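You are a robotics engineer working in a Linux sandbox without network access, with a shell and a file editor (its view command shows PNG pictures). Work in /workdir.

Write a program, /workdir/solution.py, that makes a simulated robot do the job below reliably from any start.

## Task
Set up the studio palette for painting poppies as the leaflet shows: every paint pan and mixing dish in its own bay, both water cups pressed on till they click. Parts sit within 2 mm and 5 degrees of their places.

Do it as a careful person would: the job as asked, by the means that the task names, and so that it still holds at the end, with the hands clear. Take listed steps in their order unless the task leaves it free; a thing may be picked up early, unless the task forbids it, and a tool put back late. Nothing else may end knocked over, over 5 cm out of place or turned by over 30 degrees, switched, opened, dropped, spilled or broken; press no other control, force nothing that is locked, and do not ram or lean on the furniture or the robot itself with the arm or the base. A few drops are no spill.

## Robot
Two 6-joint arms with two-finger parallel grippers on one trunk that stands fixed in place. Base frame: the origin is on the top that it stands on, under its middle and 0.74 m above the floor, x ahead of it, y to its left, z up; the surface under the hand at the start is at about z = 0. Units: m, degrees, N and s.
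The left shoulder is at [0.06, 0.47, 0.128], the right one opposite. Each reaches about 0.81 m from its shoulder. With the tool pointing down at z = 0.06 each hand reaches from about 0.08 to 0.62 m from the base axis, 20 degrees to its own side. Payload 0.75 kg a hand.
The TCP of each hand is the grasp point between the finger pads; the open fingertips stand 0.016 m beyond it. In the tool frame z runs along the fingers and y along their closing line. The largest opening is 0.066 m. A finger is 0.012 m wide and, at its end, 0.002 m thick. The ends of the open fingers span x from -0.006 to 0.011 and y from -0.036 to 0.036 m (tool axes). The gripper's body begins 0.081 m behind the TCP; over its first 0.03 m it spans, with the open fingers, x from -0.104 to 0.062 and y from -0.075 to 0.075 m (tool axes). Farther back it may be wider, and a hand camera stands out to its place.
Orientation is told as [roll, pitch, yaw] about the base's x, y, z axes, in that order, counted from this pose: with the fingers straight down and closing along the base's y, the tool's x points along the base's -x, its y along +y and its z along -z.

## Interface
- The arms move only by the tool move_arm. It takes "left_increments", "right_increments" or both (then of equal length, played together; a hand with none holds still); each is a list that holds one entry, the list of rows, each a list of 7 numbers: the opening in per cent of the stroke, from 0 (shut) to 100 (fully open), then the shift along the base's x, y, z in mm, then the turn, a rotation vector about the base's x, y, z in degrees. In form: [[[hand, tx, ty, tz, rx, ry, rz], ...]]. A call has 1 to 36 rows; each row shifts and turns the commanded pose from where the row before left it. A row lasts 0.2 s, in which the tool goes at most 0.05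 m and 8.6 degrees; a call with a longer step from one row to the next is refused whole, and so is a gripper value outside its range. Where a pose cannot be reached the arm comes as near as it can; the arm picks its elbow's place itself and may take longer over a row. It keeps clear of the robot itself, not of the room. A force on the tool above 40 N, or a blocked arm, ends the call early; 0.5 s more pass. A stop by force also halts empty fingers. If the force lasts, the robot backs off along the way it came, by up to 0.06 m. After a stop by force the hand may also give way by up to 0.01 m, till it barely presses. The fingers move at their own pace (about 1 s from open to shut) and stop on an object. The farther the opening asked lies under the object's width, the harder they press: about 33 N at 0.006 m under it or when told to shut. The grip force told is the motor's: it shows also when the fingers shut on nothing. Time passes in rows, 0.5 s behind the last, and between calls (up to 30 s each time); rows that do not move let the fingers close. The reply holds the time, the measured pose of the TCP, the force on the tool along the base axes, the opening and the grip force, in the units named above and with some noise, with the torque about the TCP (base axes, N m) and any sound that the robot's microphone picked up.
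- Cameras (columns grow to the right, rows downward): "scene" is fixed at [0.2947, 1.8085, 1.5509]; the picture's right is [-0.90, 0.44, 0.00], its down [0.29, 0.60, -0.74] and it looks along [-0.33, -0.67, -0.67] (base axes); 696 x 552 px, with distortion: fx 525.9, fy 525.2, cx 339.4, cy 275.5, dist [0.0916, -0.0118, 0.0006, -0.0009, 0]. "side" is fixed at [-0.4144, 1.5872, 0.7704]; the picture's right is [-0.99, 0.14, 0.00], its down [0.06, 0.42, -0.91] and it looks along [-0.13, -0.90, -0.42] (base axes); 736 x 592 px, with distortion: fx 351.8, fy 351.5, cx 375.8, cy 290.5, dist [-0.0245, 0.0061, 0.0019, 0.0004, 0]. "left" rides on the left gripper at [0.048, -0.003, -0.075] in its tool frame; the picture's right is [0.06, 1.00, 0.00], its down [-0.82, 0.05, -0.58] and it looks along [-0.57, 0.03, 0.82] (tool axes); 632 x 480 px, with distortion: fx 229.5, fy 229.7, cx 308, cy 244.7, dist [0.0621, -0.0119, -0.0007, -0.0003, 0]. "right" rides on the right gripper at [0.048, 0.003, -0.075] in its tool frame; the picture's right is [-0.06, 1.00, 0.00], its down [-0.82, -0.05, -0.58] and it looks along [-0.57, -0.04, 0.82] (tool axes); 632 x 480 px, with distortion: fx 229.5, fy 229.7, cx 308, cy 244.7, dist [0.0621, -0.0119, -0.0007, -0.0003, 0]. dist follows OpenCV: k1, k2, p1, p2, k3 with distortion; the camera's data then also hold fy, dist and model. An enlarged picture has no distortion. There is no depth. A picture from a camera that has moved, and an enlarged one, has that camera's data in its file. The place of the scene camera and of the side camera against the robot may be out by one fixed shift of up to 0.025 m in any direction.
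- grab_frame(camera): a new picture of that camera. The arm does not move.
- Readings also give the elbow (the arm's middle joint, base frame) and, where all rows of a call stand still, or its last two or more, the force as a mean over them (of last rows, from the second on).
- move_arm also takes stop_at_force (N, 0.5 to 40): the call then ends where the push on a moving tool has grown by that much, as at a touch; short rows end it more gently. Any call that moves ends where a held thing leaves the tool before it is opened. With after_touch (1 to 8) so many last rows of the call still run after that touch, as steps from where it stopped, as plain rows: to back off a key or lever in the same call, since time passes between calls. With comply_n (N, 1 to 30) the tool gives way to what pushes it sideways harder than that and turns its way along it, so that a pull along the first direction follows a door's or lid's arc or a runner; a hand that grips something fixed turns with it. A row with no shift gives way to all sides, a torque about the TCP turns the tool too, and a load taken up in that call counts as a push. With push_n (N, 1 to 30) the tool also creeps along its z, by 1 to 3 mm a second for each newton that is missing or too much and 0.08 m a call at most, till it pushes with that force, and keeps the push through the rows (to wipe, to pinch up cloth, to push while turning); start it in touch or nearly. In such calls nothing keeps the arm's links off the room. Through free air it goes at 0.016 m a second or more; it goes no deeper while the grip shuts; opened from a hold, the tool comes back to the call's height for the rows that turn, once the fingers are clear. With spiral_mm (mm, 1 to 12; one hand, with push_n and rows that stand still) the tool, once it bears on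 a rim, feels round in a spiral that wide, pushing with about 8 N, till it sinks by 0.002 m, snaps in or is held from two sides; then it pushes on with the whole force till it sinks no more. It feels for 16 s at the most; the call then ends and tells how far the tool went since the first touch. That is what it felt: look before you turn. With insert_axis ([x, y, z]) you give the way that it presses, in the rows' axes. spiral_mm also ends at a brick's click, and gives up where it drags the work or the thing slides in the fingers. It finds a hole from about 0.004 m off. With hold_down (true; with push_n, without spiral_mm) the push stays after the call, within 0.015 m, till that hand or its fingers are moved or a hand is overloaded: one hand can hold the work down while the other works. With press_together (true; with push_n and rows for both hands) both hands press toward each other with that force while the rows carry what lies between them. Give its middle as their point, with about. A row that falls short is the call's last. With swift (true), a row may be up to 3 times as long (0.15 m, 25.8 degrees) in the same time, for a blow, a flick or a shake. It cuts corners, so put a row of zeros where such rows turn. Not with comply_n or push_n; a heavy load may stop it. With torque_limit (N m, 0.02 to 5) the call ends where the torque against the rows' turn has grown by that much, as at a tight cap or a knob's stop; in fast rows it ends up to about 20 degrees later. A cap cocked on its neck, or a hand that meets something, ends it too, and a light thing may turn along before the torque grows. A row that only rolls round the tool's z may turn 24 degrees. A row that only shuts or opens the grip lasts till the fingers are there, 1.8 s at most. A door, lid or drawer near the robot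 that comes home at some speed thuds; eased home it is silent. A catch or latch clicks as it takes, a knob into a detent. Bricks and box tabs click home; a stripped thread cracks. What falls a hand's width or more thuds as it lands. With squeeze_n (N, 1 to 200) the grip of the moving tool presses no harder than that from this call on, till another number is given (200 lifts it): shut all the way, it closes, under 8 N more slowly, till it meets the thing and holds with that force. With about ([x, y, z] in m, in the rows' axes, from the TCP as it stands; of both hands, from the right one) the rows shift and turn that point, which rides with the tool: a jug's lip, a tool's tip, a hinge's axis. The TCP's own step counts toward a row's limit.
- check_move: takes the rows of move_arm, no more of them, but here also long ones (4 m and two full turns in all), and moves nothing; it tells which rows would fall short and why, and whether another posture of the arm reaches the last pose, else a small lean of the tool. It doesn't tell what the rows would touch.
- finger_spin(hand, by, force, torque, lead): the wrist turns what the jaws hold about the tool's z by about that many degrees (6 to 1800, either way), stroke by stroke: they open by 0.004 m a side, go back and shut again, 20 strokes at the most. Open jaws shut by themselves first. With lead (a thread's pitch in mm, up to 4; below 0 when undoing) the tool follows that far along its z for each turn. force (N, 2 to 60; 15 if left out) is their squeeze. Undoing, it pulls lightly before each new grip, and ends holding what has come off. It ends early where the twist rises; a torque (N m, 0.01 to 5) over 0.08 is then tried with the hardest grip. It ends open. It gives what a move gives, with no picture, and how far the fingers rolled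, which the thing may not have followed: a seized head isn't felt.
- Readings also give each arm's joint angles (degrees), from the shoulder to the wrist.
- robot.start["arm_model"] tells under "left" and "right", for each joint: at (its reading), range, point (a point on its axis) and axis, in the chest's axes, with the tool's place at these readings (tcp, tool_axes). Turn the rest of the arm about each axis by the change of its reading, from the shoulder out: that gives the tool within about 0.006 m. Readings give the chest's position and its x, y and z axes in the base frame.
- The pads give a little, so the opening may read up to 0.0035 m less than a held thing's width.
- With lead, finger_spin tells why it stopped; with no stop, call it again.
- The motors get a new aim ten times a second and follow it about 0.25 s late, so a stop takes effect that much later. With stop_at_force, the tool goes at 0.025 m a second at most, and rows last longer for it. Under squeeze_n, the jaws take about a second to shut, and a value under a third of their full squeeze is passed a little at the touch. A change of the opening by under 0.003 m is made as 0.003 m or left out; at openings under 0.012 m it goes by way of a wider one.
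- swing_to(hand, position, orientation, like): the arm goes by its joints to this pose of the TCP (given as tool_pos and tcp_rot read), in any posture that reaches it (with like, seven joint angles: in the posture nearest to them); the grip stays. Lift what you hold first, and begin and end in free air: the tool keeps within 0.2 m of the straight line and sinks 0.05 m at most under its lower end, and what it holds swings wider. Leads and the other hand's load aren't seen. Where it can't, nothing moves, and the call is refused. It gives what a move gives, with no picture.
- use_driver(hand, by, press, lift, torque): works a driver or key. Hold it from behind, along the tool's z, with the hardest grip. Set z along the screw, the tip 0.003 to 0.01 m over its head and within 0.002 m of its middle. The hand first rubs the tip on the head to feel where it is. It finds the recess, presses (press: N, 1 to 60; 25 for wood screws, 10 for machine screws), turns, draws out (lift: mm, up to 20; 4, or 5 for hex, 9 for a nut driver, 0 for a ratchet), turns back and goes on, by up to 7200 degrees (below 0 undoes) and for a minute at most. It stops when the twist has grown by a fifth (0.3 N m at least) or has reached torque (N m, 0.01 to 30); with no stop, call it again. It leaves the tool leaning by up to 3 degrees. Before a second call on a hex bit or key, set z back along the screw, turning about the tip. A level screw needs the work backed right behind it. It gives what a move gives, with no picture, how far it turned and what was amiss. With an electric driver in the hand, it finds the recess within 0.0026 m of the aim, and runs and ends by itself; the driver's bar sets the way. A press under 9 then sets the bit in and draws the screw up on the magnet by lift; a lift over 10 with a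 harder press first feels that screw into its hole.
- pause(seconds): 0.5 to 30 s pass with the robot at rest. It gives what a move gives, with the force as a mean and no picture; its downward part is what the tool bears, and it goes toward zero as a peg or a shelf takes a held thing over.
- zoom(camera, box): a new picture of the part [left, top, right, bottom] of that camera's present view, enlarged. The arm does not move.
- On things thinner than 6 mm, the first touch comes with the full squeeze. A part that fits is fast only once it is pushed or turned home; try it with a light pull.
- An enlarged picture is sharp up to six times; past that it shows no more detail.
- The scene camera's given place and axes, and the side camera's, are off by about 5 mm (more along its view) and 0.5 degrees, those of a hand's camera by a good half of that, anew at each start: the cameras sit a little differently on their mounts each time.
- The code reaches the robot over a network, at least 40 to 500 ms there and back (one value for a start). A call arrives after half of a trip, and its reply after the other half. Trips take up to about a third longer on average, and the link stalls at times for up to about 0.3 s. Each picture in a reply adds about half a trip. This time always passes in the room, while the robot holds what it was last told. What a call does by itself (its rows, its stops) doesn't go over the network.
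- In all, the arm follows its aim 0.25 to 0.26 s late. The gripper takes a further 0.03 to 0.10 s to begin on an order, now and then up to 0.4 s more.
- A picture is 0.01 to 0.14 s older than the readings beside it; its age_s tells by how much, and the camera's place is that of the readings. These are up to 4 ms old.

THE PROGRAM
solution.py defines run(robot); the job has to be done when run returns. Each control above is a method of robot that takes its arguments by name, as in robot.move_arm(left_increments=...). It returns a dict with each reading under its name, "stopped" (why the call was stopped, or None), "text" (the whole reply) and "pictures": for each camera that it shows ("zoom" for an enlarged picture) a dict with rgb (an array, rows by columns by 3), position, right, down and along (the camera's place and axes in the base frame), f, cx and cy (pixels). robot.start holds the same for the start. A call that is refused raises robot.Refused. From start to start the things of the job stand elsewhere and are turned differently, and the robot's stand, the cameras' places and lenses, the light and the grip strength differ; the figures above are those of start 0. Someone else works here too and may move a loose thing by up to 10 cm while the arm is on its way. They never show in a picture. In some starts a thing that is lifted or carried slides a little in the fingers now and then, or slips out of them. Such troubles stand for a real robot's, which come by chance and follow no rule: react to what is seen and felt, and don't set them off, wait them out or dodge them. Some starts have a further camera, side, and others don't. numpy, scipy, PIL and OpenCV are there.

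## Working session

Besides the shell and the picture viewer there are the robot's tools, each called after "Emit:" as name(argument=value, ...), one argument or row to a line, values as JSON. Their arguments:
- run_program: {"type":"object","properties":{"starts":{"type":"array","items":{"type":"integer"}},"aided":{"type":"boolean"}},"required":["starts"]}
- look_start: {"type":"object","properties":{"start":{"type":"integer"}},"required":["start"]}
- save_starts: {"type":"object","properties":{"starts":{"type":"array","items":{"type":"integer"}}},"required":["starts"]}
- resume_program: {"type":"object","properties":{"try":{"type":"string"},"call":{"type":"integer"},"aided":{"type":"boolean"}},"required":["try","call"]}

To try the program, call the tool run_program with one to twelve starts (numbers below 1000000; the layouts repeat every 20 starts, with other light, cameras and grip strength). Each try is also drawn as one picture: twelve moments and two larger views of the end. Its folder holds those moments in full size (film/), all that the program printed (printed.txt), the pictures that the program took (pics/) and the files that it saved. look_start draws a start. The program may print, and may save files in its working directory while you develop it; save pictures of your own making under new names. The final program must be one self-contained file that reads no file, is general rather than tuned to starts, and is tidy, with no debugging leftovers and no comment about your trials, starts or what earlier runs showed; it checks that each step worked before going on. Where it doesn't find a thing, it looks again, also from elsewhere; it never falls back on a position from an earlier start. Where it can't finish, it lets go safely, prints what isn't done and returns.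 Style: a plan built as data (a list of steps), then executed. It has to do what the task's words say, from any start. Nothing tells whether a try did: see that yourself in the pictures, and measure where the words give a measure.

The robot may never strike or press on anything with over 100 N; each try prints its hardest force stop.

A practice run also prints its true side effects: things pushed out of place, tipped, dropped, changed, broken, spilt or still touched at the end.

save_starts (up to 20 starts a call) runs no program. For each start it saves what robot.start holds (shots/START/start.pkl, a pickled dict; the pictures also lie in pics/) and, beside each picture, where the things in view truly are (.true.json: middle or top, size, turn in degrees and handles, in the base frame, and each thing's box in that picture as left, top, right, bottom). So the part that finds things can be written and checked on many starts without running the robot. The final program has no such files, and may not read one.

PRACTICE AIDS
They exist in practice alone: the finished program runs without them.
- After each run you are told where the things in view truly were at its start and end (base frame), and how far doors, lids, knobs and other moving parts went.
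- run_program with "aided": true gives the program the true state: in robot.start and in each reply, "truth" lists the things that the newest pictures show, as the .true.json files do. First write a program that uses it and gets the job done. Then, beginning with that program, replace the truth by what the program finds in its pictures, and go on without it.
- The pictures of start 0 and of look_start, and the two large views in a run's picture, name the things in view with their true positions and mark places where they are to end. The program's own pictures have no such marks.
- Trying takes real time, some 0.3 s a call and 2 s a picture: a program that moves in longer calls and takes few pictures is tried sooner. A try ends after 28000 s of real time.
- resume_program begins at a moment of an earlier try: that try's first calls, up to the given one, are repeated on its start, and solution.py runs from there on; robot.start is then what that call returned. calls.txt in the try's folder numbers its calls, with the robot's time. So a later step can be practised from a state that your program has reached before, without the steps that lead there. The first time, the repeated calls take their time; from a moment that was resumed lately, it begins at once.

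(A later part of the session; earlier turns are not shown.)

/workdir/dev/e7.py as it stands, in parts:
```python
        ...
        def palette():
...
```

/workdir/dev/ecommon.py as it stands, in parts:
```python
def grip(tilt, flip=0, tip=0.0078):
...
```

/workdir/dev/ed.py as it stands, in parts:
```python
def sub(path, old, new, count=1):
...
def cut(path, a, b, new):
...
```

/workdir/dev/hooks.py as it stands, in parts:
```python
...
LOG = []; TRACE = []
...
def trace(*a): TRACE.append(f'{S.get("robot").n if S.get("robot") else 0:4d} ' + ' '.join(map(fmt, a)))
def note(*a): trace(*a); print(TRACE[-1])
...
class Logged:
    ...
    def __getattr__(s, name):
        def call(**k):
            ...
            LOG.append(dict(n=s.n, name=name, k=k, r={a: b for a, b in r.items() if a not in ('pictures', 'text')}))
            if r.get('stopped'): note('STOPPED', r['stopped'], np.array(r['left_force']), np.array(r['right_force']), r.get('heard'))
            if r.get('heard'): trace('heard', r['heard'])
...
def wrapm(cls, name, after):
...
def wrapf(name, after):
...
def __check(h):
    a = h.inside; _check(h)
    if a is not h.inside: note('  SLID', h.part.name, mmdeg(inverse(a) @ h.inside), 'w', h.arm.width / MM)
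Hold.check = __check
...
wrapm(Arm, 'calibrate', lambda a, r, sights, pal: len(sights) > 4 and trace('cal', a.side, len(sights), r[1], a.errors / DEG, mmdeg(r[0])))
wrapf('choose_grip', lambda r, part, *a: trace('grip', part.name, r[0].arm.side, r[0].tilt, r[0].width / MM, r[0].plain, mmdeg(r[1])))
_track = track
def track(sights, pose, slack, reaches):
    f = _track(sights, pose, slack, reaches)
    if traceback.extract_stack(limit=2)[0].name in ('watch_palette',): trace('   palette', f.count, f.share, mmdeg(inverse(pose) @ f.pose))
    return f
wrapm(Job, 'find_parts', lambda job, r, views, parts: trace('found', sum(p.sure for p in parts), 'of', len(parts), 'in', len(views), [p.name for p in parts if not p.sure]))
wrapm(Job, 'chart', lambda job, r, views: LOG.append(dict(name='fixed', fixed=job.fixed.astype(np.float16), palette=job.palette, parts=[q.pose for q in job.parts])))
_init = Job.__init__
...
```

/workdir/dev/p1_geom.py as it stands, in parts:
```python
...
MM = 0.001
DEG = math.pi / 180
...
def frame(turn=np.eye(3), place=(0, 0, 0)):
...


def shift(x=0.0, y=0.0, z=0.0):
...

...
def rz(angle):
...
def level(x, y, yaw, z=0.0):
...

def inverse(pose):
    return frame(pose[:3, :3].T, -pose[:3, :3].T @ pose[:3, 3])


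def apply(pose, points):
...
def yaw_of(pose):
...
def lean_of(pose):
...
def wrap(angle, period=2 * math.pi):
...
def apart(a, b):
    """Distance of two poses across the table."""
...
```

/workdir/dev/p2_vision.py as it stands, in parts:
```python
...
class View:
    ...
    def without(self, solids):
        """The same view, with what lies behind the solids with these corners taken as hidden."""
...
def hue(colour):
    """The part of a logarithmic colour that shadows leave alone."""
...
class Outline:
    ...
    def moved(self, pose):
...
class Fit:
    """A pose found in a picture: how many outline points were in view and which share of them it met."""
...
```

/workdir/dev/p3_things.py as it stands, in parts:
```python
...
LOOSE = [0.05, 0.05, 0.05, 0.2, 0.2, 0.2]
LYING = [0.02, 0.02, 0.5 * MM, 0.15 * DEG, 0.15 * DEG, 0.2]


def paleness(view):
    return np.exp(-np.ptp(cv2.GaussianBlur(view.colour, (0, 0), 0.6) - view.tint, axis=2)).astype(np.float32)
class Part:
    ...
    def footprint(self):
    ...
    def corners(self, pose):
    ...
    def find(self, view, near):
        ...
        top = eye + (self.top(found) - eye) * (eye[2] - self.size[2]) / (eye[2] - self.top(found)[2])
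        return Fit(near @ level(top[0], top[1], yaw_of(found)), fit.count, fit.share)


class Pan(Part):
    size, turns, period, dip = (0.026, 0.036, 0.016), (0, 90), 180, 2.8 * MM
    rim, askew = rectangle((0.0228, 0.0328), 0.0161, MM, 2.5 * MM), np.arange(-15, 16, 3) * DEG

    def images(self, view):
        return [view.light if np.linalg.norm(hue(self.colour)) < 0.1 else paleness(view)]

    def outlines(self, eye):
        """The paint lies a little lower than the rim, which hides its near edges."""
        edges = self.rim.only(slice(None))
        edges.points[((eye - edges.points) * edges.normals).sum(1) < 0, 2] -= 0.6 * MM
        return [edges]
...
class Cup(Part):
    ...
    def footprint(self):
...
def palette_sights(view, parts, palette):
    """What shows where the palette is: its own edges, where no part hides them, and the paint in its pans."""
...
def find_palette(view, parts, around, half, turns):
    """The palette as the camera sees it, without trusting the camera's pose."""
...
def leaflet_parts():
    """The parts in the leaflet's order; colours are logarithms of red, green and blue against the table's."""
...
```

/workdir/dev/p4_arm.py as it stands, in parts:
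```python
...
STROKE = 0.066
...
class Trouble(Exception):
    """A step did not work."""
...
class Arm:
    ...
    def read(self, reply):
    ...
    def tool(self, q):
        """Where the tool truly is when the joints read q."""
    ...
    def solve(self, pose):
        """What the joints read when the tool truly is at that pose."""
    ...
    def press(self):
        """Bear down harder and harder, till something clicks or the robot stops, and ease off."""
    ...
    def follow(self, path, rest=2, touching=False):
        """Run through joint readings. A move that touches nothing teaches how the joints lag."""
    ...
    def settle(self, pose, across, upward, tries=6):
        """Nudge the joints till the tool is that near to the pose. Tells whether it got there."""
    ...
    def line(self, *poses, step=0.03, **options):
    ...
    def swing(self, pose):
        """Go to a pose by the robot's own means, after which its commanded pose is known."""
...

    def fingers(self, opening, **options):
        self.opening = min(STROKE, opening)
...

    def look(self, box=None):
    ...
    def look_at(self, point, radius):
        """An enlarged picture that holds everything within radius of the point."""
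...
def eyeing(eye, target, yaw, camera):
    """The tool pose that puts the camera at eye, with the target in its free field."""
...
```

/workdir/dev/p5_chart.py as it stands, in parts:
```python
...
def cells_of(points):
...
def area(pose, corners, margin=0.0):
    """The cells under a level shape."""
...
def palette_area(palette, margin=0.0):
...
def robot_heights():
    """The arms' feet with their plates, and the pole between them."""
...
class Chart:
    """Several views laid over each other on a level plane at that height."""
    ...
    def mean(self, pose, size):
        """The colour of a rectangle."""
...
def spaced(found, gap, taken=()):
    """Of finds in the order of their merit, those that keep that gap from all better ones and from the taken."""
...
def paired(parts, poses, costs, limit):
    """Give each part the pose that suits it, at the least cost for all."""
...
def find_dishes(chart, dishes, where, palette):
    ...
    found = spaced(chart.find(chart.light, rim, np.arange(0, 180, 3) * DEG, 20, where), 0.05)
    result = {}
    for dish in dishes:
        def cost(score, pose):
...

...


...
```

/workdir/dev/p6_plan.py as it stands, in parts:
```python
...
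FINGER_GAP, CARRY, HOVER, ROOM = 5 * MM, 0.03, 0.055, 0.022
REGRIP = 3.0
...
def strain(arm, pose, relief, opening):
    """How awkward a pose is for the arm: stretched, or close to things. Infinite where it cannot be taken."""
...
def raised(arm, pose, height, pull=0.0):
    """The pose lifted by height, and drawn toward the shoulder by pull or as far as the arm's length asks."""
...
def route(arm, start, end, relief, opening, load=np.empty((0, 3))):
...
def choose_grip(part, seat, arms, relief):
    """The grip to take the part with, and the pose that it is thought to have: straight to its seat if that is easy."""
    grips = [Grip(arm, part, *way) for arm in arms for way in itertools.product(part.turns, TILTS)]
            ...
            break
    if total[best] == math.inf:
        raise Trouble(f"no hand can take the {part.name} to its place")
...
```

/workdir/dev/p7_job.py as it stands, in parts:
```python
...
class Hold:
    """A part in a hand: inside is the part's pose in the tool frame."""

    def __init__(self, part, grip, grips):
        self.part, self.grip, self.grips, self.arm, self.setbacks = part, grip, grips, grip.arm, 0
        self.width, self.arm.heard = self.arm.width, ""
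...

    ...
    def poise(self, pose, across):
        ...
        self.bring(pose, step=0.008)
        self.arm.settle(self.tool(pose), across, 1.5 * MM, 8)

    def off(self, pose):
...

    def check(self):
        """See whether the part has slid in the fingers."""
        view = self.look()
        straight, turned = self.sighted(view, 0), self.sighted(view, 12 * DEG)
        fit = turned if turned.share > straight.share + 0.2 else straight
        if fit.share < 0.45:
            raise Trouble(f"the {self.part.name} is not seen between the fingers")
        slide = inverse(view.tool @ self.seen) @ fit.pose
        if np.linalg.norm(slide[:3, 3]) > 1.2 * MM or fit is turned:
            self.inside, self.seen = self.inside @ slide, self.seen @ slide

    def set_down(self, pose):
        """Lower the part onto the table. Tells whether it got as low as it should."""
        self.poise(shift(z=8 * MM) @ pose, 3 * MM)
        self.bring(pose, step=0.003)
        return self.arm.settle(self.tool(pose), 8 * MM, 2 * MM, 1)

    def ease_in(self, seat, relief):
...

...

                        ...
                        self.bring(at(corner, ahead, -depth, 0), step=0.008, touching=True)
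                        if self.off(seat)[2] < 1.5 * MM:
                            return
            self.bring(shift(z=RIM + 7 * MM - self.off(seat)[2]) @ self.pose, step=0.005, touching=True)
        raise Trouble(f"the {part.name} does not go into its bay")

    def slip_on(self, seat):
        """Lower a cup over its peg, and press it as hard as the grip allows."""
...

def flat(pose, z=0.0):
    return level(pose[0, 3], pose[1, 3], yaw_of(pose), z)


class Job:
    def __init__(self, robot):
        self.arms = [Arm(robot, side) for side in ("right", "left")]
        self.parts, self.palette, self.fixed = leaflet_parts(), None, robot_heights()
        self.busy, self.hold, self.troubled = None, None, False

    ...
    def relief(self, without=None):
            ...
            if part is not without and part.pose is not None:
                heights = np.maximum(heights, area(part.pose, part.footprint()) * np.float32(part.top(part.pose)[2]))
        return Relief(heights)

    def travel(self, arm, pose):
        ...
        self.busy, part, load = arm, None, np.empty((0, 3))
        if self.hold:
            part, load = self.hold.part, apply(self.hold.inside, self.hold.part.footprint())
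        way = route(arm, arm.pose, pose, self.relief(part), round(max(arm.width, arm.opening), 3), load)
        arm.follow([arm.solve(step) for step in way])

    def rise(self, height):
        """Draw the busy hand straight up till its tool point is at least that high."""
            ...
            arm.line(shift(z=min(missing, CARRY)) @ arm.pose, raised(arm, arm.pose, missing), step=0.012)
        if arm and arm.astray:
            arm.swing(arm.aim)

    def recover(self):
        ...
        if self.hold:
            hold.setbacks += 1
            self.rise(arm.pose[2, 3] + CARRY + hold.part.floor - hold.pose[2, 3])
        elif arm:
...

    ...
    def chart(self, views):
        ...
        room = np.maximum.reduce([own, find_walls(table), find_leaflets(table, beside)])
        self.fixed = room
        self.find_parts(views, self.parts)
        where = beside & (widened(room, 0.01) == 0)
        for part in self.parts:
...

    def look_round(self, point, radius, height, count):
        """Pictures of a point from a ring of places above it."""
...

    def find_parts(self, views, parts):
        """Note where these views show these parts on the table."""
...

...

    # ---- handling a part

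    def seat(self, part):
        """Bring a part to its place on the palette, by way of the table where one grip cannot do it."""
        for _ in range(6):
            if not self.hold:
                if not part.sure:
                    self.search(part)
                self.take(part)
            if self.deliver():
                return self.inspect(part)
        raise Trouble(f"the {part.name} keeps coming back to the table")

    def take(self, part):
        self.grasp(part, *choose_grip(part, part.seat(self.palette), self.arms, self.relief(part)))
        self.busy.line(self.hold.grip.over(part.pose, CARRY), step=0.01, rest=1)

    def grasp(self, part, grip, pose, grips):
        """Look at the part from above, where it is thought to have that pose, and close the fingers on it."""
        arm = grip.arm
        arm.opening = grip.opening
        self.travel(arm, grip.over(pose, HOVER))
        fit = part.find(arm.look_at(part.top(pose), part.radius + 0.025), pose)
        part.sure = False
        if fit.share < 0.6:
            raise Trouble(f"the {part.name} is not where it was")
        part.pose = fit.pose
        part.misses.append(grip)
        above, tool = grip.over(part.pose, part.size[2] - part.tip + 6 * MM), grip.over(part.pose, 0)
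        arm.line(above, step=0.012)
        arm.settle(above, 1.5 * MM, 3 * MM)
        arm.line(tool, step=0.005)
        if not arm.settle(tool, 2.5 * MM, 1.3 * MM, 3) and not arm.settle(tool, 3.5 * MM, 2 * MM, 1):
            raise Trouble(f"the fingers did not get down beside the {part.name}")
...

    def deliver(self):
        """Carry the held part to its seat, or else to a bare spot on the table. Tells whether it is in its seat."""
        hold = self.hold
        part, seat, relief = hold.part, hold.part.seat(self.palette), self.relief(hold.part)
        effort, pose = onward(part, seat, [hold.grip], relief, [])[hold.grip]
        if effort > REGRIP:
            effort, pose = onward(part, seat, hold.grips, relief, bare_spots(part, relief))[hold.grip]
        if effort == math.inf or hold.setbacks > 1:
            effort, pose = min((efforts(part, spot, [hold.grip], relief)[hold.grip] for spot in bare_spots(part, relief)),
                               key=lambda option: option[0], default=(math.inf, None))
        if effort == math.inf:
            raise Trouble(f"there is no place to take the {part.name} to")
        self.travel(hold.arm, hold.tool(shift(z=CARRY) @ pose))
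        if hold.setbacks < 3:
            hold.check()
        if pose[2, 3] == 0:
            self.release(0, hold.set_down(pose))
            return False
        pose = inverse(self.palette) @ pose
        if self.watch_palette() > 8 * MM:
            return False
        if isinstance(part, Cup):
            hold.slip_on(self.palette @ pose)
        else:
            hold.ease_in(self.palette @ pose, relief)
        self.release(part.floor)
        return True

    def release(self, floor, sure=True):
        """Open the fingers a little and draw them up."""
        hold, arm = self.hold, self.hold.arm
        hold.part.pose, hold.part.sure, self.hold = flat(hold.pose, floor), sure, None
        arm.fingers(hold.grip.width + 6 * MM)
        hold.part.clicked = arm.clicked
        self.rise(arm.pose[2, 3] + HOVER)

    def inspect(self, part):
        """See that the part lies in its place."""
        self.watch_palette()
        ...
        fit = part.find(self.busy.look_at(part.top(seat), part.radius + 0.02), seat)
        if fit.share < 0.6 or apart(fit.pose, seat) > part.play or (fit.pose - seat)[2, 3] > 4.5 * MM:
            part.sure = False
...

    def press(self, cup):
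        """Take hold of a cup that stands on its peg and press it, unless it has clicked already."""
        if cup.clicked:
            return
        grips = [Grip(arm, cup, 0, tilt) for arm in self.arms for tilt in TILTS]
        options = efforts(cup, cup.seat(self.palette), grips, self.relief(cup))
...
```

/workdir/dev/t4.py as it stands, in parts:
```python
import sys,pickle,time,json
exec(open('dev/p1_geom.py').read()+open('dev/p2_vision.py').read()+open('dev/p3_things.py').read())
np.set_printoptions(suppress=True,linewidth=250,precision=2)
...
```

```bash
cd /workdir; python3 - <<'E'
exec(open('/workdir/dev/ed.py').read())
# ---- geometry, things
sub('p1_geom.py','''def inverse(pose):''','''def flat(pose, z=0.0):
    return level(pose[0, 3], pose[1, 3], yaw_of(pose), z)


def inverse(pose):''')
sub('p7_job.py','''def flat(pose, z=0.0):
    return level(pose[0, 3], pose[1, 3], yaw_of(pose), z)


''','')
sub('p3_things.py','''LYING = [0.02, 0.02, 0.5 * MM, 0.15 * DEG, 0.15 * DEG, 0.2]
''','''LYING = [0.02, 0.02, 0.5 * MM, 0.15 * DEG, 0.15 * DEG, 0.2]
FALLEN = [0.01, 0.01, 0.01, 0.25, 0.25, 0.2]
LEANS = [frame(turn(angle * DEG)) for turn, angle in ((rx, 0), (rx, 22), (rx, -22), (ry, 22), (ry, -22))]
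''')
sub('p3_things.py','''        return Fit(near @ level(top[0], top[1], yaw_of(found)), fit.count, fit.share)
''','''        return Fit(near @ level(top[0], top[1], yaw_of(found)), fit.count, fit.share)

    def measure(self, views, near):
        """Where it lies, how high and how it leans, if its top is about over or under that of near."""
        top, down = level(*self.top(near)[:2], yaw_of(near), self.size[2]), shift(z=-self.size[2])
        guesses = [shift(z=height) @ top @ lean @ down for height in (0.003, 0.013, 0.023) for lean in LEANS]
        return self.fit(views, [near, *guesses], FALLEN, [4 * MM, 3 * MM, 2 * MM, MM, 0.6 * MM])

    def rests(self, pose, seat):
        """Whether it is down in its seat; if it is not, an edge of it is up on the rim or on the peg."""
        off = inverse(seat) @ pose
        return (apart(pose, seat) < 6 * MM and abs(wrap(yaw_of(off), self.period * DEG)) < 10 * DEG
                and apply(off, self.footprint())[:, 2].max() < 3.5 * MM)
''')
# ---- chart: dishes are paired too
cut('p5_chart.py','    result = {}\n    for dish in dishes:','def find_parts(','''
    def cost(dish, pose):
        stains = np.array([chart.mean(pose @ shift(x), (0.014, 0.02)) for x in (-0.024, 0, 0.024)])
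        return 2 * np.linalg.norm(hue(stains) - dish.colour)

    def right_way_round(dish, pose):
        return min(pose, pose @ level(0, 0, math.pi), key=functools.partial(cost, dish))

    costs = [[cost(dish, right_way_round(dish, pose)) + 0.6 - score for score, pose in found] for dish in dishes]
    pairs = paired(dishes, [pose for _, pose in found], costs, 0.5)
    return {dish: right_way_round(dish, pose) for dish, pose in pairs.items()}


''')
# ---- arm
sub('p4_arm.py','''    def fingers(self,''','''    def regain(self):
        """In free air: make sure of the commanded pose, if it has gone astray."""
        if self.astray:
            with contextlib.suppress(self.robot.Refused):
                self.swing(self.aim)

    def fingers(self,''')
# ---- planner
sub('p6_plan.py','''    """The grip to take the part with, and the pose that it is thought to have: straight to its seat if that is easy."""''',
'''    """The best grip, the pose that the part is then thought to have, and all grips; None if no hand can take it."""''')
cut('p6_plan.py','    if total[best] == math.inf:',None,'''    return (best, here[best][1], grips) if total[best] < math.inf else None
''')
# ---- hold
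sub('p7_job.py','''    """A part in a hand: inside is the part's pose in the tool frame."""''',
'''    """A part in a hand: inside is its pose in the tool frame, chances how often it may yet be offered to its seat."""''')
sub('p7_job.py','''self.arm, self.setbacks = part, grip, grips, grip.arm, 0''','''self.arm, self.chances = part, grip, grips, grip.arm, 2''')
sub('p7_job.py','''        self.arm.settle(self.tool(pose), across, 1.5 * MM, 8)
''','''        if not self.arm.settle(self.tool(pose), across, 1.5 * MM, 8) and self.off(pose)[2] > 2.2 * MM:
            raise Trouble(f"something is in the way of the {self.part.name}")
''')
cut('p7_job.py','    def check(self):','    def set_down(','''    def check(self):
        """See whether the part has slid in the fingers. It slides downward, and its distance is seen least well."""
        view = self.look()
        before, straight, turned = view.tool @ self.seen, self.sighted(view, 0), self.sighted(view, 12 * DEG)
        askew = turned.share > straight.share + 0.2 and lean_of(inverse(before) @ turned.pose) > 5 * DEG
        fit = turned if askew else straight
        if fit.share < 0.45:
            raise Trouble(f"the {self.part.name} is not seen between the fingers")
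        slide = inverse(before) @ fit.pose
        if not askew:
            ray = apply(inverse(before), view.pose[:3, 3]) - [0, 0, self.part.size[2]]
            likely, blur = np.diag([0.4, 0.4, 3]) ** 2, 0.02 * np.eye(3) + 1.4 * np.outer(ray, ray) / (ray @ ray)
            slide = shift(*likely @ np.linalg.solve(likely + blur, slide[:3, 3]))
        if askew or np.linalg.norm(slide[:3, 3]) > MM:
            self.inside, self.seen = self.inside @ slide, inverse(view.tool) @ fit.pose

''')
sub('p7_job.py','''                        if self.off(seat)[2] < 1.5 * MM:
                            return
''','''                        if self.off(seat)[2] < 1.5 * MM:
                            return
                    self.check()
                    if self.off(seat)[2] < 1.5 * MM:
                        return
''')
# ---- job
sub('p7_job.py','''        self.parts, self.palette, self.fixed = leaflet_parts(), None, robot_heights()
''','''        self.parts, self.palette, self.fixed, self.ground = leaflet_parts(), None, robot_heights(), None
''')
sub('p7_job.py','''                heights = np.maximum(heights, area(part.pose, part.footprint()) * np.float32(part.top(part.pose)[2]))
''','''                top = np.float32(part.corners(part.pose)[:, 2].max())
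                heights = np.maximum(heights, area(part.pose @ shift(z=part.size[2] / 2), part.footprint()) * top)
''')
sub('p7_job.py','''        arm.follow([arm.solve(step) for step in way])
''','''        arm.follow([arm.solve(step) for step in way])
        arm.regain()
''')
sub('p7_job.py','''        if arm and arm.astray:
            arm.swing(arm.aim)
''','''        if arm:
            arm.regain()
''')
sub('p7_job.py','''            hold.setbacks += 1
''','''            hold.chances -= 1
''')
sub('p7_job.py','''        if self.hold:
            self.deliver()
        if self.busy:''','''        if self.hold:
            self.put_aside()
        if self.busy:''')
sub('p7_job.py','''        self.fixed = room
        self.find_parts(views, self.parts)
''','''        self.ground = room == 0
        for part, pose in find_parts(Chart(views, 0.016), self.parts, self.ground & beside, self.palette).items():
            part.pose, part.sure = pose, True
''')
cut('p7_job.py','    def look_round(self,','    # ---- handling a part','''    def look_from(self, arm, pose):
        arm.opening = STROKE
        self.travel(arm, pose)
        return arm

    def look_round(self, point, radius, height, count, field=None):
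        """Pictures of a point from a ring of places above it; enlarged, if the radius of their field is given."""
        relief, looks = self.relief(), []
        for bearing in np.arange(count) * 2 * math.pi / count:
            eye = rz(bearing) @ [radius, 0, height] + point * [1, 1, 0]
            options = [(arm, raised(arm, eyeing(eye, point, yaw * DEG, arm.camera), 0))
                       for arm in self.arms for yaw in range(0, 360, 20)]
            costs = [strain(arm, pose, relief, STROKE) + abs(arm.solve(pose)[5]) / 2
                     + 30 * np.linalg.norm((pose @ arm.camera)[:3, 3] - eye) + (arm is not self.busy) / 2
                     for arm, pose in options]
            if min(costs) < 6:
                looks.append(options[np.argmin(costs)])
        looks.sort(key=lambda look: look[0] is not self.busy)
        return [self.look_from(*look).look_at(point, field) if field else self.look_from(*look).look() for look in looks]

    def search(self, part):
        """Look for a part, first round the place where it was last known, then over the whole table."""
        if part.pose is not None:
            self.locate(part, self.look_round(part.pose[:3, 3], 0.08, 0.3, 5))
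        if not part.sure:
            self.locate(part, [self.look_from(arm, lookout(arm, *place)).look()
                               for arm, place in itertools.product(self.arms, LOOKOUTS)])

    def locate(self, part, views):
        """Note where these views show a part. Unless it is on the bare table, look at it from close by as well."""
        found = [find_parts(Chart(views, height), self.parts, self.ground, self.palette).get(part)
                 for height in (0.016, 0.028, 0.04) if views]
        fits = [part.measure(sorted(views, key=lambda view: apart(view.pose, pose))[:5], pose)
                for _, pose in spaced([(0, pose) for pose in found if pose is not None], 0.008)]
        fit = max(fits, key=lambda fit: fit.share, default=Fit(None))
        if fit.share > 0.5 and self.relief(part).heights[area(fit.pose, part.footprint(), 4 * MM)].any():
            fit = part.measure(self.look_round(part.top(fit.pose), 0.07, 0.19, 4, part.radius + 0.02), fit.pose)
        if fit.share > 0.5:
            on_table = part.corners(fit.pose)[:, 2].max() < part.size[2] + 4.5 * MM
            part.seated = part.rests(fit.pose, part.seat(self.palette))
            part.pose, part.sure = flat(fit.pose) if on_table and not part.seated else fit.pose, True
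            part.clicked = part.clicked and part.seated

    def follow_palette(self, views, near):
        """Measure in these views where the palette is. Tells whether it is close to near."""
        sights = [sight for view in views for sight in palette_sights(view, self.parts, near)]
        fit = track(sights, near, LYING, [4 * MM, 3 * MM, 2 * MM, MM, 0.6 * MM])
        if fit.share < 0.6 or fit.count < 60:
            return False
        self.palette = flat(fit.pose)
        for part in self.parts:
            if part.seated:
                part.pose = part.seat(self.palette)
        return True

    def watch_palette(self):
        """Measure anew where the palette is, from higher up if it has been moved. Tells whether it has stayed."""
        arm, before = self.busy, self.palette
        for climb in (0, 0.05, 0.08):
            self.rise(arm.pose[2, 3] + climb)
            view, near = arm.look().without([self.hold.part.corners(self.hold.pose)] if self.hold else []), before
            if climb:
                near = flat(find_palette(view, self.parts, before, (0.13, 0.13), np.arange(-48, 49, 3) * DEG).pose)
            if self.follow_palette([view], near):
                return not climb and apart(before, self.palette) < 8 * MM
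        raise Trouble("the palette is not in sight")

    def check_seats(self):
        """Look over the palette from all sides, and note which parts have got out of their seats."""
        views = self.look_round(self.palette[:3, 3], 0.09, 0.25, 5)
        if not self.follow_palette(views, self.palette):
            self.watch_palette()
        for part in self.parts:
            if part.seated:
                fit = part.fit(views, [part.pose], FALLEN, [3 * MM, 2 * MM, MM, 0.6 * MM])
                part.sure = part.seated = fit.share > 0.5 and part.rests(fit.pose, part.pose)

''')
cut('p7_job.py','    def seat(self, part):','    def grasp(','''    def seat(self, part):
        """Bring a part to its place on the palette, and with it any earlier one that has got out of its place."""
        for _ in range(10):
            due = [other for other in self.parts[:self.parts.index(part) + 1] if not other.seated]
            if self.hold:
                self.deliver()
            elif not due:
                return
            elif any(other.sure for other in due):
                self.take(max((other for other in due if other.sure), key=lambda other: other.pose[2, 3]))
                self.deliver()
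            else:
                for other in due:
                    self.search(other)
                if not any(other.sure for other in due):
                    raise Trouble(f"the {due[0].name} is not in sight")
        raise Trouble(f"the {part.name} keeps coming back to the table")

    def take(self, part):
        """Take up the part or, where no hand gets at it, a loose part next to it that is to be put aside."""
        loose = [other for other in self.parts if other.sure and not other.seated and apart(other.pose, part.pose) < 0.11]
        for other in sorted(loose, key=lambda other: apart(other.pose, part.pose)):
            choice = choose_grip(other, other.seat(self.palette), self.arms, self.relief(other))
            if choice:
                self.grasp(other, *choice)
                self.hold.chances = 0 if other is not part else 1 if part.pose[2, 3] else 2
                return self.busy.line(self.hold.grip.over(other.pose, CARRY), step=0.01, rest=1)
        part.sure = False
        raise Trouble(f"no hand can take the {part.name} to its place")

''')
sub('p7_job.py','''        part.sure = False
        if fit.share < 0.6:
            raise Trouble(f"the {part.name} is not where it was")''','''        part.sure = part.seated = False
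        if fit.share < 0.5:
            raise Trouble(f"the {part.name} is not where it was")''')
cut('p7_job.py','    def deliver(self):','    def release(','''    def deliver(self):
        """Carry the held part to its seat or, where this grip cannot do that, to a spot for another grip."""
        hold = self.hold
        part, seat, relief = hold.part, hold.part.seat(self.palette), self.relief(hold.part)
        effort, pose = onward(part, seat, [hold.grip], relief, [])[hold.grip]
        if effort > REGRIP:
            effort, pose = onward(part, seat, hold.grips, relief, bare_spots(part, relief))[hold.grip]
        if effort == math.inf or hold.chances <= 0:
            self.put_aside()
            return self.check_seats()
        if pose[2, 3] == 0:
            return self.put_aside(pose)
        self.travel(hold.arm, hold.tool(shift(z=CARRY) @ pose))
        hold.check()
        pose = inverse(self.palette) @ pose
        if self.watch_palette():
            if isinstance(part, Cup):
                hold.slip_on(self.palette @ pose)
            else:
                hold.ease_in(self.palette @ pose, relief)
            self.release(part.floor)
            self.inspect(part)

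    def put_aside(self, pose=None):
        """Set the held part down on the bare table: at that pose, or else where it is easiest."""
        hold = self.hold
        if pose is None:
            relief = self.relief(hold.part)
            options = [efforts(hold.part, spot, [hold.grip], relief)[hold.grip] for spot in bare_spots(hold.part, relief)]
            effort, pose = min(options, key=lambda option: option[0], default=(math.inf, None))
            if effort == math.inf:
                pose = flat(hold.part.pose)
        self.travel(hold.arm, hold.tool(shift(z=CARRY) @ pose))
        if hold.chances >= 0:
            hold.check()
        self.release(0, hold.set_down(pose))

''')
sub('p7_job.py','''        if fit.share < 0.6 or apart(fit.pose, seat) > part.play''','''        if fit.share < 0.5 or apart(fit.pose, seat) > part.play''')
sub('p7_job.py','''        if cup.clicked:
            return
        grips''','''        self.seat(cup)
        if cup.clicked:
            return
        grips''')
open('dev/p7_job.py','a').write('''
    def review(self):
        """Put back whatever has got out of its place, and look over the whole palette."""
        for cup in self.parts:
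            if isinstance(cup, Cup):
                self.press(cup)
        self.check_seats()
        if not all(part.seated for part in self.parts):
            raise Trouble("not every part is seen in its place")
''')
open('dev/p8_run.py','w').write('''

TRIES = 8


def carry_out(robot, job, step, *arguments):
    """Do one step, getting over troubles on the way. Tells whether it is done."""
    for _ in range(TRIES):
        try:
            if job.troubled:
                job.recover()
            step(*arguments)
            return True
        except (Trouble, robot.Refused) as trouble:
            job.troubled = True
            print("Trouble:", trouble)
    return False


def run(robot):
    job = Job(robot)
    plan = [("find the palette and its parts", job.get_bearings)]
    for part in job.parts:
        plan.append((f"put the {part.name} in its place", job.seat, part))
        if isinstance(part, Cup):
            plan.append((f"press the {part.name} till it clicks", job.press, part))
    plan.append(("look over the finished palette", job.review))
    for done, (_, *step) in enumerate(plan):
        if not carry_out(robot, job, *step):
            print("Not done:", "; ".join(title for title, *_ in plan[done:]))
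            break
    carry_out(robot, job, job.clear_hands)
''')
# ---- hooks
sub('hooks.py',"wrapf('choose_grip', lambda r, part, *a: trace(","wrapf('choose_grip', lambda r, part, *a: trace('nogrip', part.name) if r is None else trace(")
cut('hooks.py',"wrapm(Job, 'find_parts'","wrapm(Job, 'chart'","""def truth_of(part, pose):
    ts = [t for e in LOG[-40:] if e['name'] == 'view' for t in e['truth'] or [] if (part.name.split()[0] if not isinstance(part, Cup) else 'cup') in t['name']][::-1]
    t = min(ts[:2] if isinstance(part, Cup) else ts[:1], key=lambda t: np.linalg.norm(np.subtract(t['centre'], pose[:3, 3])), default=None)
    return t and f"true {t['centre']} yaw {t['yaw']} tilt {t['tilt']}"
def _located(job, r, part, views):
    if not part.sure: return note('  NOT FOUND', part.name, len(views), truth_of(part, part.pose if part.pose is not None else np.eye(4)))
    note('  found', part.name, len(views), apply(part.pose, [0, 0, part.size[2] / 2]) / MM, yaw_of(part.pose) / DEG, lean_of(part.pose) / DEG, 'seated' * int(part.seated), truth_of(part, part.pose))
wrapm(Job, 'locate', _located)
wrapm(Job, 'check_seats', lambda job, r: trace('seats', sum(p.seated for p in job.parts)))
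wrapm(Part, 'rests', lambda p, r, pose, seat: trace('   rests', p.name, r, apart(pose, seat) / MM, apply(inverse(seat) @ pose, p.footprint())[:, 2].max() / MM))
""")
sub('hooks.py',"in ('watch_palette',)","in ('follow_palette',)")
sub('hooks.py',"note('STOPPED', r['stopped'],","note('STOPPED', r['stopped'][:70],")
sub('hooks.py',"note('  SLID'","trace('  SLID'")
E
cat > dev/x_drop.py <<'E'
# practice: let go of the part somewhere on the way
import random
_travel = Job.travel; RND = random.Random(); DROPPED = set()
def __travel(job, arm, pose):
    hold = job.hold
    if not DROPPED: RND.seed(int(job.palette[0, 3] * 1e6)); DROPPED.add(None)
    if hold and hold.part not in DROPPED and hold.chances > 0 and arm is hold.arm:
        DROPPED.add(hold.part)
        if RND.random() < (0.45 if isinstance(hold.part, Pan) else 0.8):
            way = route(arm, arm.pose, pose, job.relief(hold.part), round(arm.width, 3), apply(hold.inside, hold.part.footprint()))
            over = palette_area(job.palette, 0.02); ks = [k for k, p in enumerate(way) if over[cells_of((p @ hold.inside)[:3, 3])]]
            if ks:
                arm.follow([arm.solve(p) for p in way[:RND.choice(ks) + 1]])
                note('DROP', hold.part.name, (inverse(job.palette) @ hold.pose)[:3, 3] / MM)
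                arm.fingers(hold.grip.width + 0.008); arm.fingers(0)
                raise Trouble('let go')
    _travel(job, arm, pose)
Job.travel = __travel
E
sh dev/build.sh dev/hooks.py dev/x_drop.py
```

```text
(no output)
```

Emit:
run_program(
  starts=[43,46,48,49],
  aided=true,
)

```text
start 43: the program ran to its end; ended at 1504 s after 443 calls; force stops 0; side effects: none; picture: runs/025_start43/film.png
truly, at the start (base frame, m): studio palette middle [0.195, -0.014, 0.01], turned -170.0 degrees; scarlet paint pan middle [0.287, -0.343, 0.008], turned -169.0 degrees; rose paint pan middle [0.471, -0.021, 0.008], turned 9.0 degrees; sienna paint pan middle [0.453, 0.126, 0.008], turned -10.0 degrees; orange paint pan middle [0.385, 0.012, 0.008], turned 136.0 degrees; lemon paint pan middle [0.496, 0.215, 0.008], turned -148.0 degrees; grey paint pan middle [0.49, -0.142, 0.008], turned -148.0 degrees; ultramarine paint pan middle [0.411, -0.266, 0.008], turned 173.0 degrees; turquoise paint pan middle [0.134, 0.199, 0.008], turned -45.0 degrees; sap green paint pan middle [0.228, 0.177, 0.008], turned -129.0 degrees; violet paint pan middle [0.284, -0.435, 0.008], turned 123.0 degrees; plain mixing dish middle [0.346, 0.367, 0.008], turned -20.0 degrees; divided mixing dish middle [0.512, -0.293, 0.008], turned 164.0 degrees; clip-on water cup middle [0.411, -0.097, 0.019], turned 9.0 degrees; clip-on water cup middle [0.354, -0.193, 0.019], turned -55.0 degrees; palette leaflet middle [0.642, -0.011, 0.133], turned -92.0 degrees
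truly, at the end (base frame, m): 
  84 DROP scarlet pan [-101.2 87.7 73.8]
Trouble: let go
  99   NOT FOUND scarlet pan 5 true [0.286, -0.343, 0.008] yaw -169.0 tilt 0
 134   found scarlet pan 16 [590.1 566.3 57.6] 112.42 32.12  None
Trouble: no hand can take the scarlet pan to its place
 146   NOT FOUND scarlet pan 5 None
 190   found scarlet pan 16 [456.1 122.7 8.0] 169.44 0.00  None
Trouble: the sienna pan is not where it was
 274   found sienna pan 5 [305.0 -60.3 14.5] 9.20 0.81  None
 282 DROP sienna pan [-64.0 72.7 54.6]
Trouble: let go
 299   NOT FOUND sienna pan 5 None
 334   found sienna pan 16 [585.9 564.8 54.9] 107.83 5.46  None
Trouble: the sienna pan is not where it was
 348   found sienna pan 5 [590.5 565.2 57.2] -45.49 63.44  None
Trouble: the sienna pan is not where it was
 363   found sienna pan 5 [591.2 560.5 52.8] 82.69 66.25  None
Trouble: the sienna pan is not where it was
 376   NOT FOUND sienna pan 5 None
 411   found sienna pan 16 [585.4 564.9 55.7] 105.27 10.37  None
Trouble: the sienna pan is not where it was
 425   found sienna pan 5 [591.2 561.9 55.6] 83.05 66.31  None
Trouble: the sienna pan is not where it was
 438   found sienna pan 5 [590.7 565.8 54.2] -41.98 62.21  None
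Trouble: the sienna pan is not where it was
Not done: put the sienna pan in its place; put the orange pan in its place; put the lemon pan in its place; put the grey pan in its place; put the ultramarine pan in its place; put the turquoise pan in its place; put the sap green pan in its place; put the violet pan in its place; put the plain dish in its place; put the divided dish in its place; put the first water cup in its place; press the first water cup till it clicks; put the second water cup in its place; press the second water cup till it clicks; look over the finished palette
 443 END seated 2 pics 178 t 1503.40 real 1008.91 MB 539 cpu 217.45

start 46: the program ran to its end; ended at 2539 s after 889 calls; force stops 0; side effects: none; picture: runs/025_start46/film.png
truly, at the start (base frame, m): studio palette middle [0.309, 0.02, 0.01], turned -2.0 degrees; scarlet paint pan middle [0.329, -0.165, 0.008], turned 46.0 degrees; rose paint pan middle [0.454, 0.371, 0.008], turned -101.0 degrees; sienna paint pan middle [0.193, 0.261, 0.008], turned 97.0 degrees; orange paint pan middle [0.402, -0.245, 0.008], turned -84.0 degrees; lemon paint pan middle [0.238, 0.169, 0.008], turned 146.0 degrees; grey paint pan middle [0.147, -0.326, 0.008], turned -175.0 degrees; ultramarine paint pan middle [0.189, -0.153, 0.008], turned -139.0 degrees; turquoise paint pan middle [0.35, 0.352, 0.008], turned 124.0 degrees; sap green paint pan middle [0.449, 0.296, 0.008], turned -11.0 degrees; violet paint pan middle [0.332, -0.229, 0.008], turned 130.0 degrees; plain mixing dish middle [0.458, 0.194, 0.008], turned -1.0 degrees; divided mixing dish middle [0.509, -0.351, 0.008], turned 137.0 degrees; clip-on water cup middle [0.608, 0.266, 0.019], turned 155.0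 degrees; clip-on water cup middle [0.145, -0.22, 0.019], turned 140.0 degrees; palette leaflet middle [0.642, -0.015, 0.133], turned -90.0 degrees
truly, at the end (base frame, m): studio palette middle [0.309, 0.021, 0.01], turned -2.0 degrees; scarlet paint pan middle [0.213, 0.087, 0.015], turned 178.0 degrees; rose paint pan middle [0.249, 0.086, 0.015], turned -2.0 degrees; sienna paint pan middle [0.285, 0.084, 0.015], turned -3.0 degrees; orange paint pan middle [0.321, 0.083, 0.015], turned -2.0 degrees; lemon paint pan middle [0.357, 0.081, 0.015], turned 178.0 degrees; grey paint pan middle [0.208, -0.037, 0.015], turned 178.0 degrees; ultramarine paint pan middle [0.244, -0.039, 0.015], turned -2.0 degrees; turquoise paint pan middle [0.28, -0.04, 0.015], turned 178.0 degrees; sap green paint pan middle [0.316, -0.042, 0.015], turned -2.0 degrees; violet paint pan middle [0.351, -0.042, 0.015], turned -2.0 degrees; plain mixing dish middle [0.238, 0.024, 0.015], turned -2.0 degrees; divided mixing dish middle [0.327, 0.02, 0.015], turned -2.0 degrees; clip-on water cup middle [0.406, 0.057, 0.032], turned -17.0 degrees; clip-on water cup middle [0.311, -0.588, 0.021], turned 98.0 degrees; medium poppy stem middle [0.446, 0.452, 0.076], turned -90.0 degrees
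d ultramarine pan 5 [245.7 -31.8 17.7] -1.95 12.54  true [0.244, -0.034, 0.018] yaw 178.0 tilt 12
 414 DROP plain dish [10.0 45.6 55.8]
Trouble: let go
 442   found plain dish 5 [326.3 33.2 24.6] -20.18 12.13  true [0.326, 0.03, 0.024] yaw -20.0 tilt 13
 471 DROP divided dish [70.2 -47.6 72.0]
Trouble: let go
 499   found divided dish 5 [389.3 -13.4 29.0] -37.04 11.53  true [0.388, -0.017, 0.028] yaw -37.0 tilt 11
 530 DROP first water cup [63.0 95.7 43.4]
Trouble: let go
 554   found first water cup 5 [373.3 133.4 19.0] 17.67 0.00  true [0.373, 0.13, 0.019] yaw -117.0 tilt 0
 591 DROP second water cup [68.2 -51.7 54.0]
Trouble: let go
 605   NOT FOUND second water cup 5 true [0.406, 0.057, 0.032] yaw -17.0 tilt 0
 639   found second water cup 16 [315.6 -575.4 33.5] 14.79 31.18  true [0.311, -0.588, 0.021] yaw 98.0 tilt 91
Trouble: no hand can take the second water cup to its place
 646   NOT FOUND second water cup 3 true [0.311, -0.588, 0.021] yaw 98.0 tilt 91
 680   found second water cup 16 [317.4 -578.5 39.6] 2.51 25.65  true [0.311, -0.588, 0.021] yaw 98.0 tilt 91
Trouble: no hand can take the second water cup to its place
 687   NOT FOUND second water cup 3 true [0.311, -0.588, 0.021] yaw 98.0 tilt 91
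 721   found second water cup 16 [315.4 -572.3 19.0] -6.22 0.00  true [0.311, -0.588, 0.021] yaw 98.0 tilt 91
Trouble: the second water cup is not where it was
 731   NOT FOUND second water cup 3 true [0.311, -0.588, 0.021] yaw 98.0 tilt 91
 765   NOT FOUND second water cup 16 true [0.311, -0.588, 0.021] yaw 98.0 tilt 91
Trouble: the second water cup is not in sight
 772   NOT FOUND second water cup 3 true [0.311, -0.588, 0.021] yaw 98.0 tilt 91
 806   found second water cup 16 [318.1 -580.0 36.2] -3.13 22.39  true [0.311, -0.588, 0.021] yaw 98.0 tilt 91
Trouble: no hand can take the second water cup to its place
 813   NOT FOUND second water cup 3 true [0.311, -0.588, 0.021] yaw 98.0 tilt 91
 847   NOT FOUND second water cup 16 true [0.311, -0.588, 0.021] yaw 98.0 tilt 91
Trouble: the second water cup is not in sight
 854   NOT FOUND second water cup 3 true [0.311, -0.588, 0.021] yaw 98.0 tilt 91
 888   found second water cup 16 [315.0 -580.2 19.6] 4.44 33.31  true [0.311, -0.588, 0.021] yaw 98.0 tilt 91
Trouble: no hand can take the second water cup to its place
Not done: put the second water cup in its place; press the second water cup till it clicks; look over the finished palette
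 889 END seated 13 pics 321 t 2538.70 real 1723.67 MB 536 cpu 316.70

start 48: the program ran to its end; ended at 2226 s after 852 calls; force stops 0; side effects: none; picture: runs/025_start48/film.png
truly, at the start (base frame, m): studio palette middle [0.376, -0.011, 0.01], turned -90.0 degrees; scarlet paint pan middle [0.187, -0.064, 0.008], turned -152.0 degrees; rose paint pan middle [0.207, 0.007, 0.008], turned -20.0 degrees; sienna paint pan middle [0.496, 0.249, 0.008], turned -100.0 degrees; orange paint pan middle [0.456, -0.399, 0.008], turned 104.0 degrees; lemon paint pan middle [0.099, 0.119, 0.008], turned 73.0 degrees; grey paint pan middle [0.148, -0.312, 0.008], turned -99.0 degrees; ultramarine paint pan middle [0.361, -0.241, 0.008], turned -118.0 degrees; turquoise paint pan middle [0.237, 0.334, 0.008], turned 4.0 degrees; sap green paint pan middle [0.241, 0.199, 0.008], turned 138.0 degrees; violet paint pan middle [0.113, -0.135, 0.008], turned -17.0 degrees; plain mixing dish middle [0.332, 0.271, 0.008], turned 58.0 degrees; divided mixing dish middle [0.433, -0.29, 0.008], turned -96.0 degrees; clip-on water cup middle [0.196, -0.149, 0.019], turned -93.0 degrees; clip-on water cup middle [0.221, 0.073, 0.019], turned 174.0 degrees; palette leaflet middle [0.593, -0.034, 0.133], turned -89.0 degrees
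truly, at the end (base frame, m): studio palette middle [0.375, -0.011, 0.01], turned -90.0 degrees; scarlet paint pan middle [0.437, 0.088, 0.015], turned -90.0 degrees; rose paint pan middle [0.437, 0.052, 0.015], turned 90.0 degrees; sienna paint pan middle [0.438, 0.017, 0.015], turned -90.0 degrees; orange paint pan middle [0.438, -0.019, 0.015], turned -90.0 degrees; lemon paint pan middle [0.437, -0.055, 0.015], turned 90.0 degrees; grey paint pan middle [0.313, 0.088, 0.015], turned 90.0 degrees; ultramarine paint pan middle [0.313, 0.052, 0.015], turned -90.0 degrees; turquoise paint pan middle [0.314, 0.016, 0.015], turned -90.0 degrees; sap green paint pan middle [0.313, -0.02, 0.015], turned -90.0 degrees; violet paint pan middle [0.313, -0.056, 0.015], turned -90.0 degrees; plain mixing dish middle [0.375, 0.06, 0.015], turned -90.0 degrees; divided mixing dish middle [0.375, -0.028, 0.015], turned -90.0 degrees; clip-on water cup middle [0.335, -0.106, 0.032], turned -165.0 degrees; clip-on water cup middle [0.415, -0.106, 0.032], turned -98.0 degrees; medium poppy stem middle [0.396, 0.452, 0.076], turned -90.0 degrees
  82 DROP scarlet pan [-25.5 -28.6 42.8]
Trouble: let go
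 106   found scarlet pan 4 [340.6 16.3 20.4] 151.20 2.22  true [0.344, 0.016, 0.021] yaw 151.0 tilt 0
 204 DROP lemon pan [14.8 -57.1 72.8]
Trouble: let go
 226   found lemon pan 4 [311.4 -22.5 19.8] 78.62 13.42  true [0.314, -0.022, 0.02] yaw 79.0 tilt 14
 339 DROP violet pan [45.7 -69.7 74.5]
Trouble: let go
 366   found violet pan 5 [298.5 -59.5 20.6] 65.70 0.55  true [0.302, -0.059, 0.021] yaw 66.0 tilt 0
 394 DROP plain dish [-135.1 -2.7 54.2]
Trouble: let go
 414   found plain dish 4 [377.7 147.7 15.8] -26.71 10.45  true [0.38, 0.148, 0.015] yaw -27.0 tilt 10
 442 DROP divided dish [121.2 43.1 54.9]
Trouble: let go
 461   found divided dish 3 [414.1 -147.3 20.6] -108.51 15.29  true [0.417, -0.147, 0.019] yaw -108.0 tilt 14
Trouble: the divided dish does not go into its bay
 554   found grey pan 5 [310.5 88.2 15.1] 89.76 2.35 seated true [0.313, 0.088, 0.015] yaw 90.0 tilt 0
 565 DROP first water cup [13.6 -17.4 52.5]
Trouble: let go
 587   found first water cup 4 [355.9 -19.2 41.8] 5.05 4.72  true [0.359, -0.019, 0.041] yaw -167.0 tilt 4
 634 DROP second water cup [98.2 -62.0 54.1]
Trouble: let go
 656   found second water cup 5 [308.7 -109.0 32.4] 14.61 0.22  true [0.312, -0.109, 0.032] yaw -106.0 tilt 0
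Trouble: not every part is seen in its place
 712   found grey pan 5 [310.2 87.6 15.8] 89.74 3.95 seated true [0.313, 0.088, 0.015] yaw 90.0 tilt 0
Trouble: not every part is seen in its place
 743   found grey pan 5 [310.5 88.0 15.4] 89.62 3.14 seated true [0.313, 0.088, 0.015] yaw 90.0 tilt 0
Trouble: not every part is seen in its place
 775   found grey pan 5 [310.6 88.1 15.9] 89.73 3.49 seated true [0.313, 0.088, 0.015] yaw 90.0 tilt 0
Trouble: not every part is seen in its place
 807   found grey pan 5 [310.4 87.9 15.8] 89.79 0.72 seated true [0.313, 0.088, 0.015] yaw 90.0 tilt 0
Trouble: not every part is seen in its place
 839   found grey pan 5 [310.3 88.2 16.2] 89.91 3.07 seated true [0.313, 0.088, 0.015] yaw 90.0 tilt 0
 852 END seated 14 pics 279 t 2225.60 real 1506.73 MB 543 cpu 218.43

start 49: the program ran to its end; ended at 2002 s after 655 calls; force stops 0; side effects: none; picture: runs/025_start49/film.png
truly, at the start (base frame, m): studio palette middle [0.333, -0.008, 0.01], turned -89.0 degrees; scarlet paint pan middle [0.162, -0.186, 0.008], turned -84.0 degrees; rose paint pan middle [0.458, 0.313, 0.008], turned -154.0 degrees; sienna paint pan middle [0.322, 0.273, 0.008], turned 140.0 degrees; orange paint pan middle [0.156, -0.033, 0.008], turned 93.0 degrees; lemon paint pan middle [0.391, 0.334, 0.008], turned -123.0 degrees; grey paint pan middle [0.145, -0.281, 0.008], turned -40.0 degrees; ultramarine paint pan middle [0.093, -0.071, 0.008], turned -88.0 degrees; turquoise paint pan middle [0.136, 0.115, 0.008], turned 132.0 degrees; sap green paint pan middle [0.046, 0.213, 0.008], turned 48.0 degrees; violet paint pan middle [0.179, -0.114, 0.008], turned -64.0 degrees; plain mixing dish middle [0.228, 0.316, 0.008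], turned 3.0 degrees; divided mixing dish middle [0.272, -0.392, 0.008], turned 2.0 degrees; clip-on water cup middle [0.24, 0.173, 0.019], turned 25.0 degrees; clip-on water cup middle [0.333, -0.245, 0.019], turned -134.0 degrees; palette leaflet middle [0.545, -0.083, 0.133], turned -90.0 degrees
truly, at the end (base frame, m): studio palette middle [0.331, -0.01, 0.01], turned -90.0 degrees; scarlet paint pan middle [0.393, 0.089, 0.015], turned -90.0 degrees; rose paint pan middle [0.394, 0.053, 0.015], turned 90.0 degrees; sienna paint pan middle [0.393, 0.017, 0.015], turned 91.0 degrees; orange paint pan middle [0.394, -0.019, 0.015], turned -90.0 degrees; lemon paint pan middle [0.328, -0.205, 0.013], turned -98.0 degrees; grey paint pan middle [0.145, -0.281, 0.008], turned -40.0 degrees; ultramarine paint pan middle [0.093, -0.071, 0.008], turned -88.0 degrees; turquoise paint pan middle [0.136, 0.115, 0.008], turned 132.0 degrees; sap green paint pan middle [0.046, 0.213, 0.008], turned 48.0 degrees; violet paint pan middle [0.179, -0.114, 0.008], turned -64.0 degrees; plain mixing dish middle [0.228, 0.316, 0.008], turned 3.0 degrees; divided mixing dish middle [0.272, -0.392, 0.008], turned 2.0 degrees; clip-on water cup middle [0.24, 0.173, 0.019], turned 25.0 degrees; clip-on water cup middle [0.333, -0.248, 0.019], turned -130.0 degrees; medium poppy stem middle [0.346, 0.452, 0.076], turned -90.0 degrees
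  84 DROP scarlet pan [111.2 -70.2 43.6]
Trouble: let go
 108   found scarlet pan 5 [263.4 -121.7 21.0] 97.17 0.28  true [0.255, -0.121, 0.021] yaw -83.0 tilt 0
 157 DROP sienna pan [-27.8 62.4 55.9]
Trouble: let go
 187   found sienna pan 5 [403.2 22.1 18.1] 90.94 19.79  true [0.394, 0.023, 0.018] yaw -89.0 tilt 19
 216 DROP orange pan [10.1 63.3 38.2]
Trouble: let go
 243   found orange pan 5 [418.2 -24.1 22.1] 105.12 0.31  true [0.409, -0.023, 0.021] yaw -75.0 tilt 0
Trouble: the orange pan does not go into its bay
 323 DROP lemon pan [28.5 48.3 98.6]
Trouble: let go
 339   NOT FOUND lemon pan 5 true [0.328, -0.205, 0.013] yaw -98.0 tilt 90
 372   NOT FOUND lemon pan 16 true [0.328, -0.205, 0.013] yaw -98.0 tilt 90
Trouble: the lemon pan is not in sight
 386   NOT FOUND lemon pan 5 true [0.328, -0.205, 0.013] yaw -98.0 tilt 90
 419   NOT FOUND lemon pan 16 true [0.328, -0.205, 0.013] yaw -98.0 tilt 90
Trouble: the lemon pan is not in sight
 433   NOT FOUND lemon pan 5 true [0.328, -0.205, 0.013] yaw -98.0 tilt 90
 466   NOT FOUND lemon pan 16 true [0.328, -0.205, 0.013] yaw -98.0 tilt 90
Trouble: the lemon pan is not in sight
 480   NOT FOUND lemon pan 5 true [0.328, -0.205, 0.013] yaw -98.0 tilt 90
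 513   NOT FOUND lemon pan 16 true [0.328, -0.205, 0.013] yaw -98.0 tilt 90
Trouble: the lemon pan is not in sight
 527   NOT FOUND lemon pan 5 true [0.328, -0.205, 0.013] yaw -98.0 tilt 90
 560   NOT FOUND lemon pan 16 true [0.328, -0.205, 0.013] yaw -98.0 tilt 90
Trouble: the lemon pan is not in sight
 574   NOT FOUND lemon pan 5 true [0.328, -0.205, 0.013] yaw -98.0 tilt 90
 607   NOT FOUND lemon pan 16 true [0.328, -0.205, 0.013] yaw -98.0 tilt 90
Trouble: the lemon pan is not in sight
 621   NOT FOUND lemon pan 5 true [0.328, -0.205, 0.013] yaw -98.0 tilt 90
 654   NOT FOUND lemon pan 16 true [0.328, -0.205, 0.013] yaw -98.0 tilt 90
Trouble: the lemon pan is not in sight
Not done: put the lemon pan in its place; put the grey pan in its place; put the ultramarine pan in its place; put the turquoise pan in its place; put the sap green pan in its place; put the violet pan in its place; put the plain dish in its place; put the divided dish in its place; put the first water cup in its place; press the first water cup till it clicks; put the second water cup in its place; press the second water cup till it clicks; look over the finished palette
 655 END seated 4 pics 255 t 2002.30 real 1312.83 MB 537 cpu 224.49
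```

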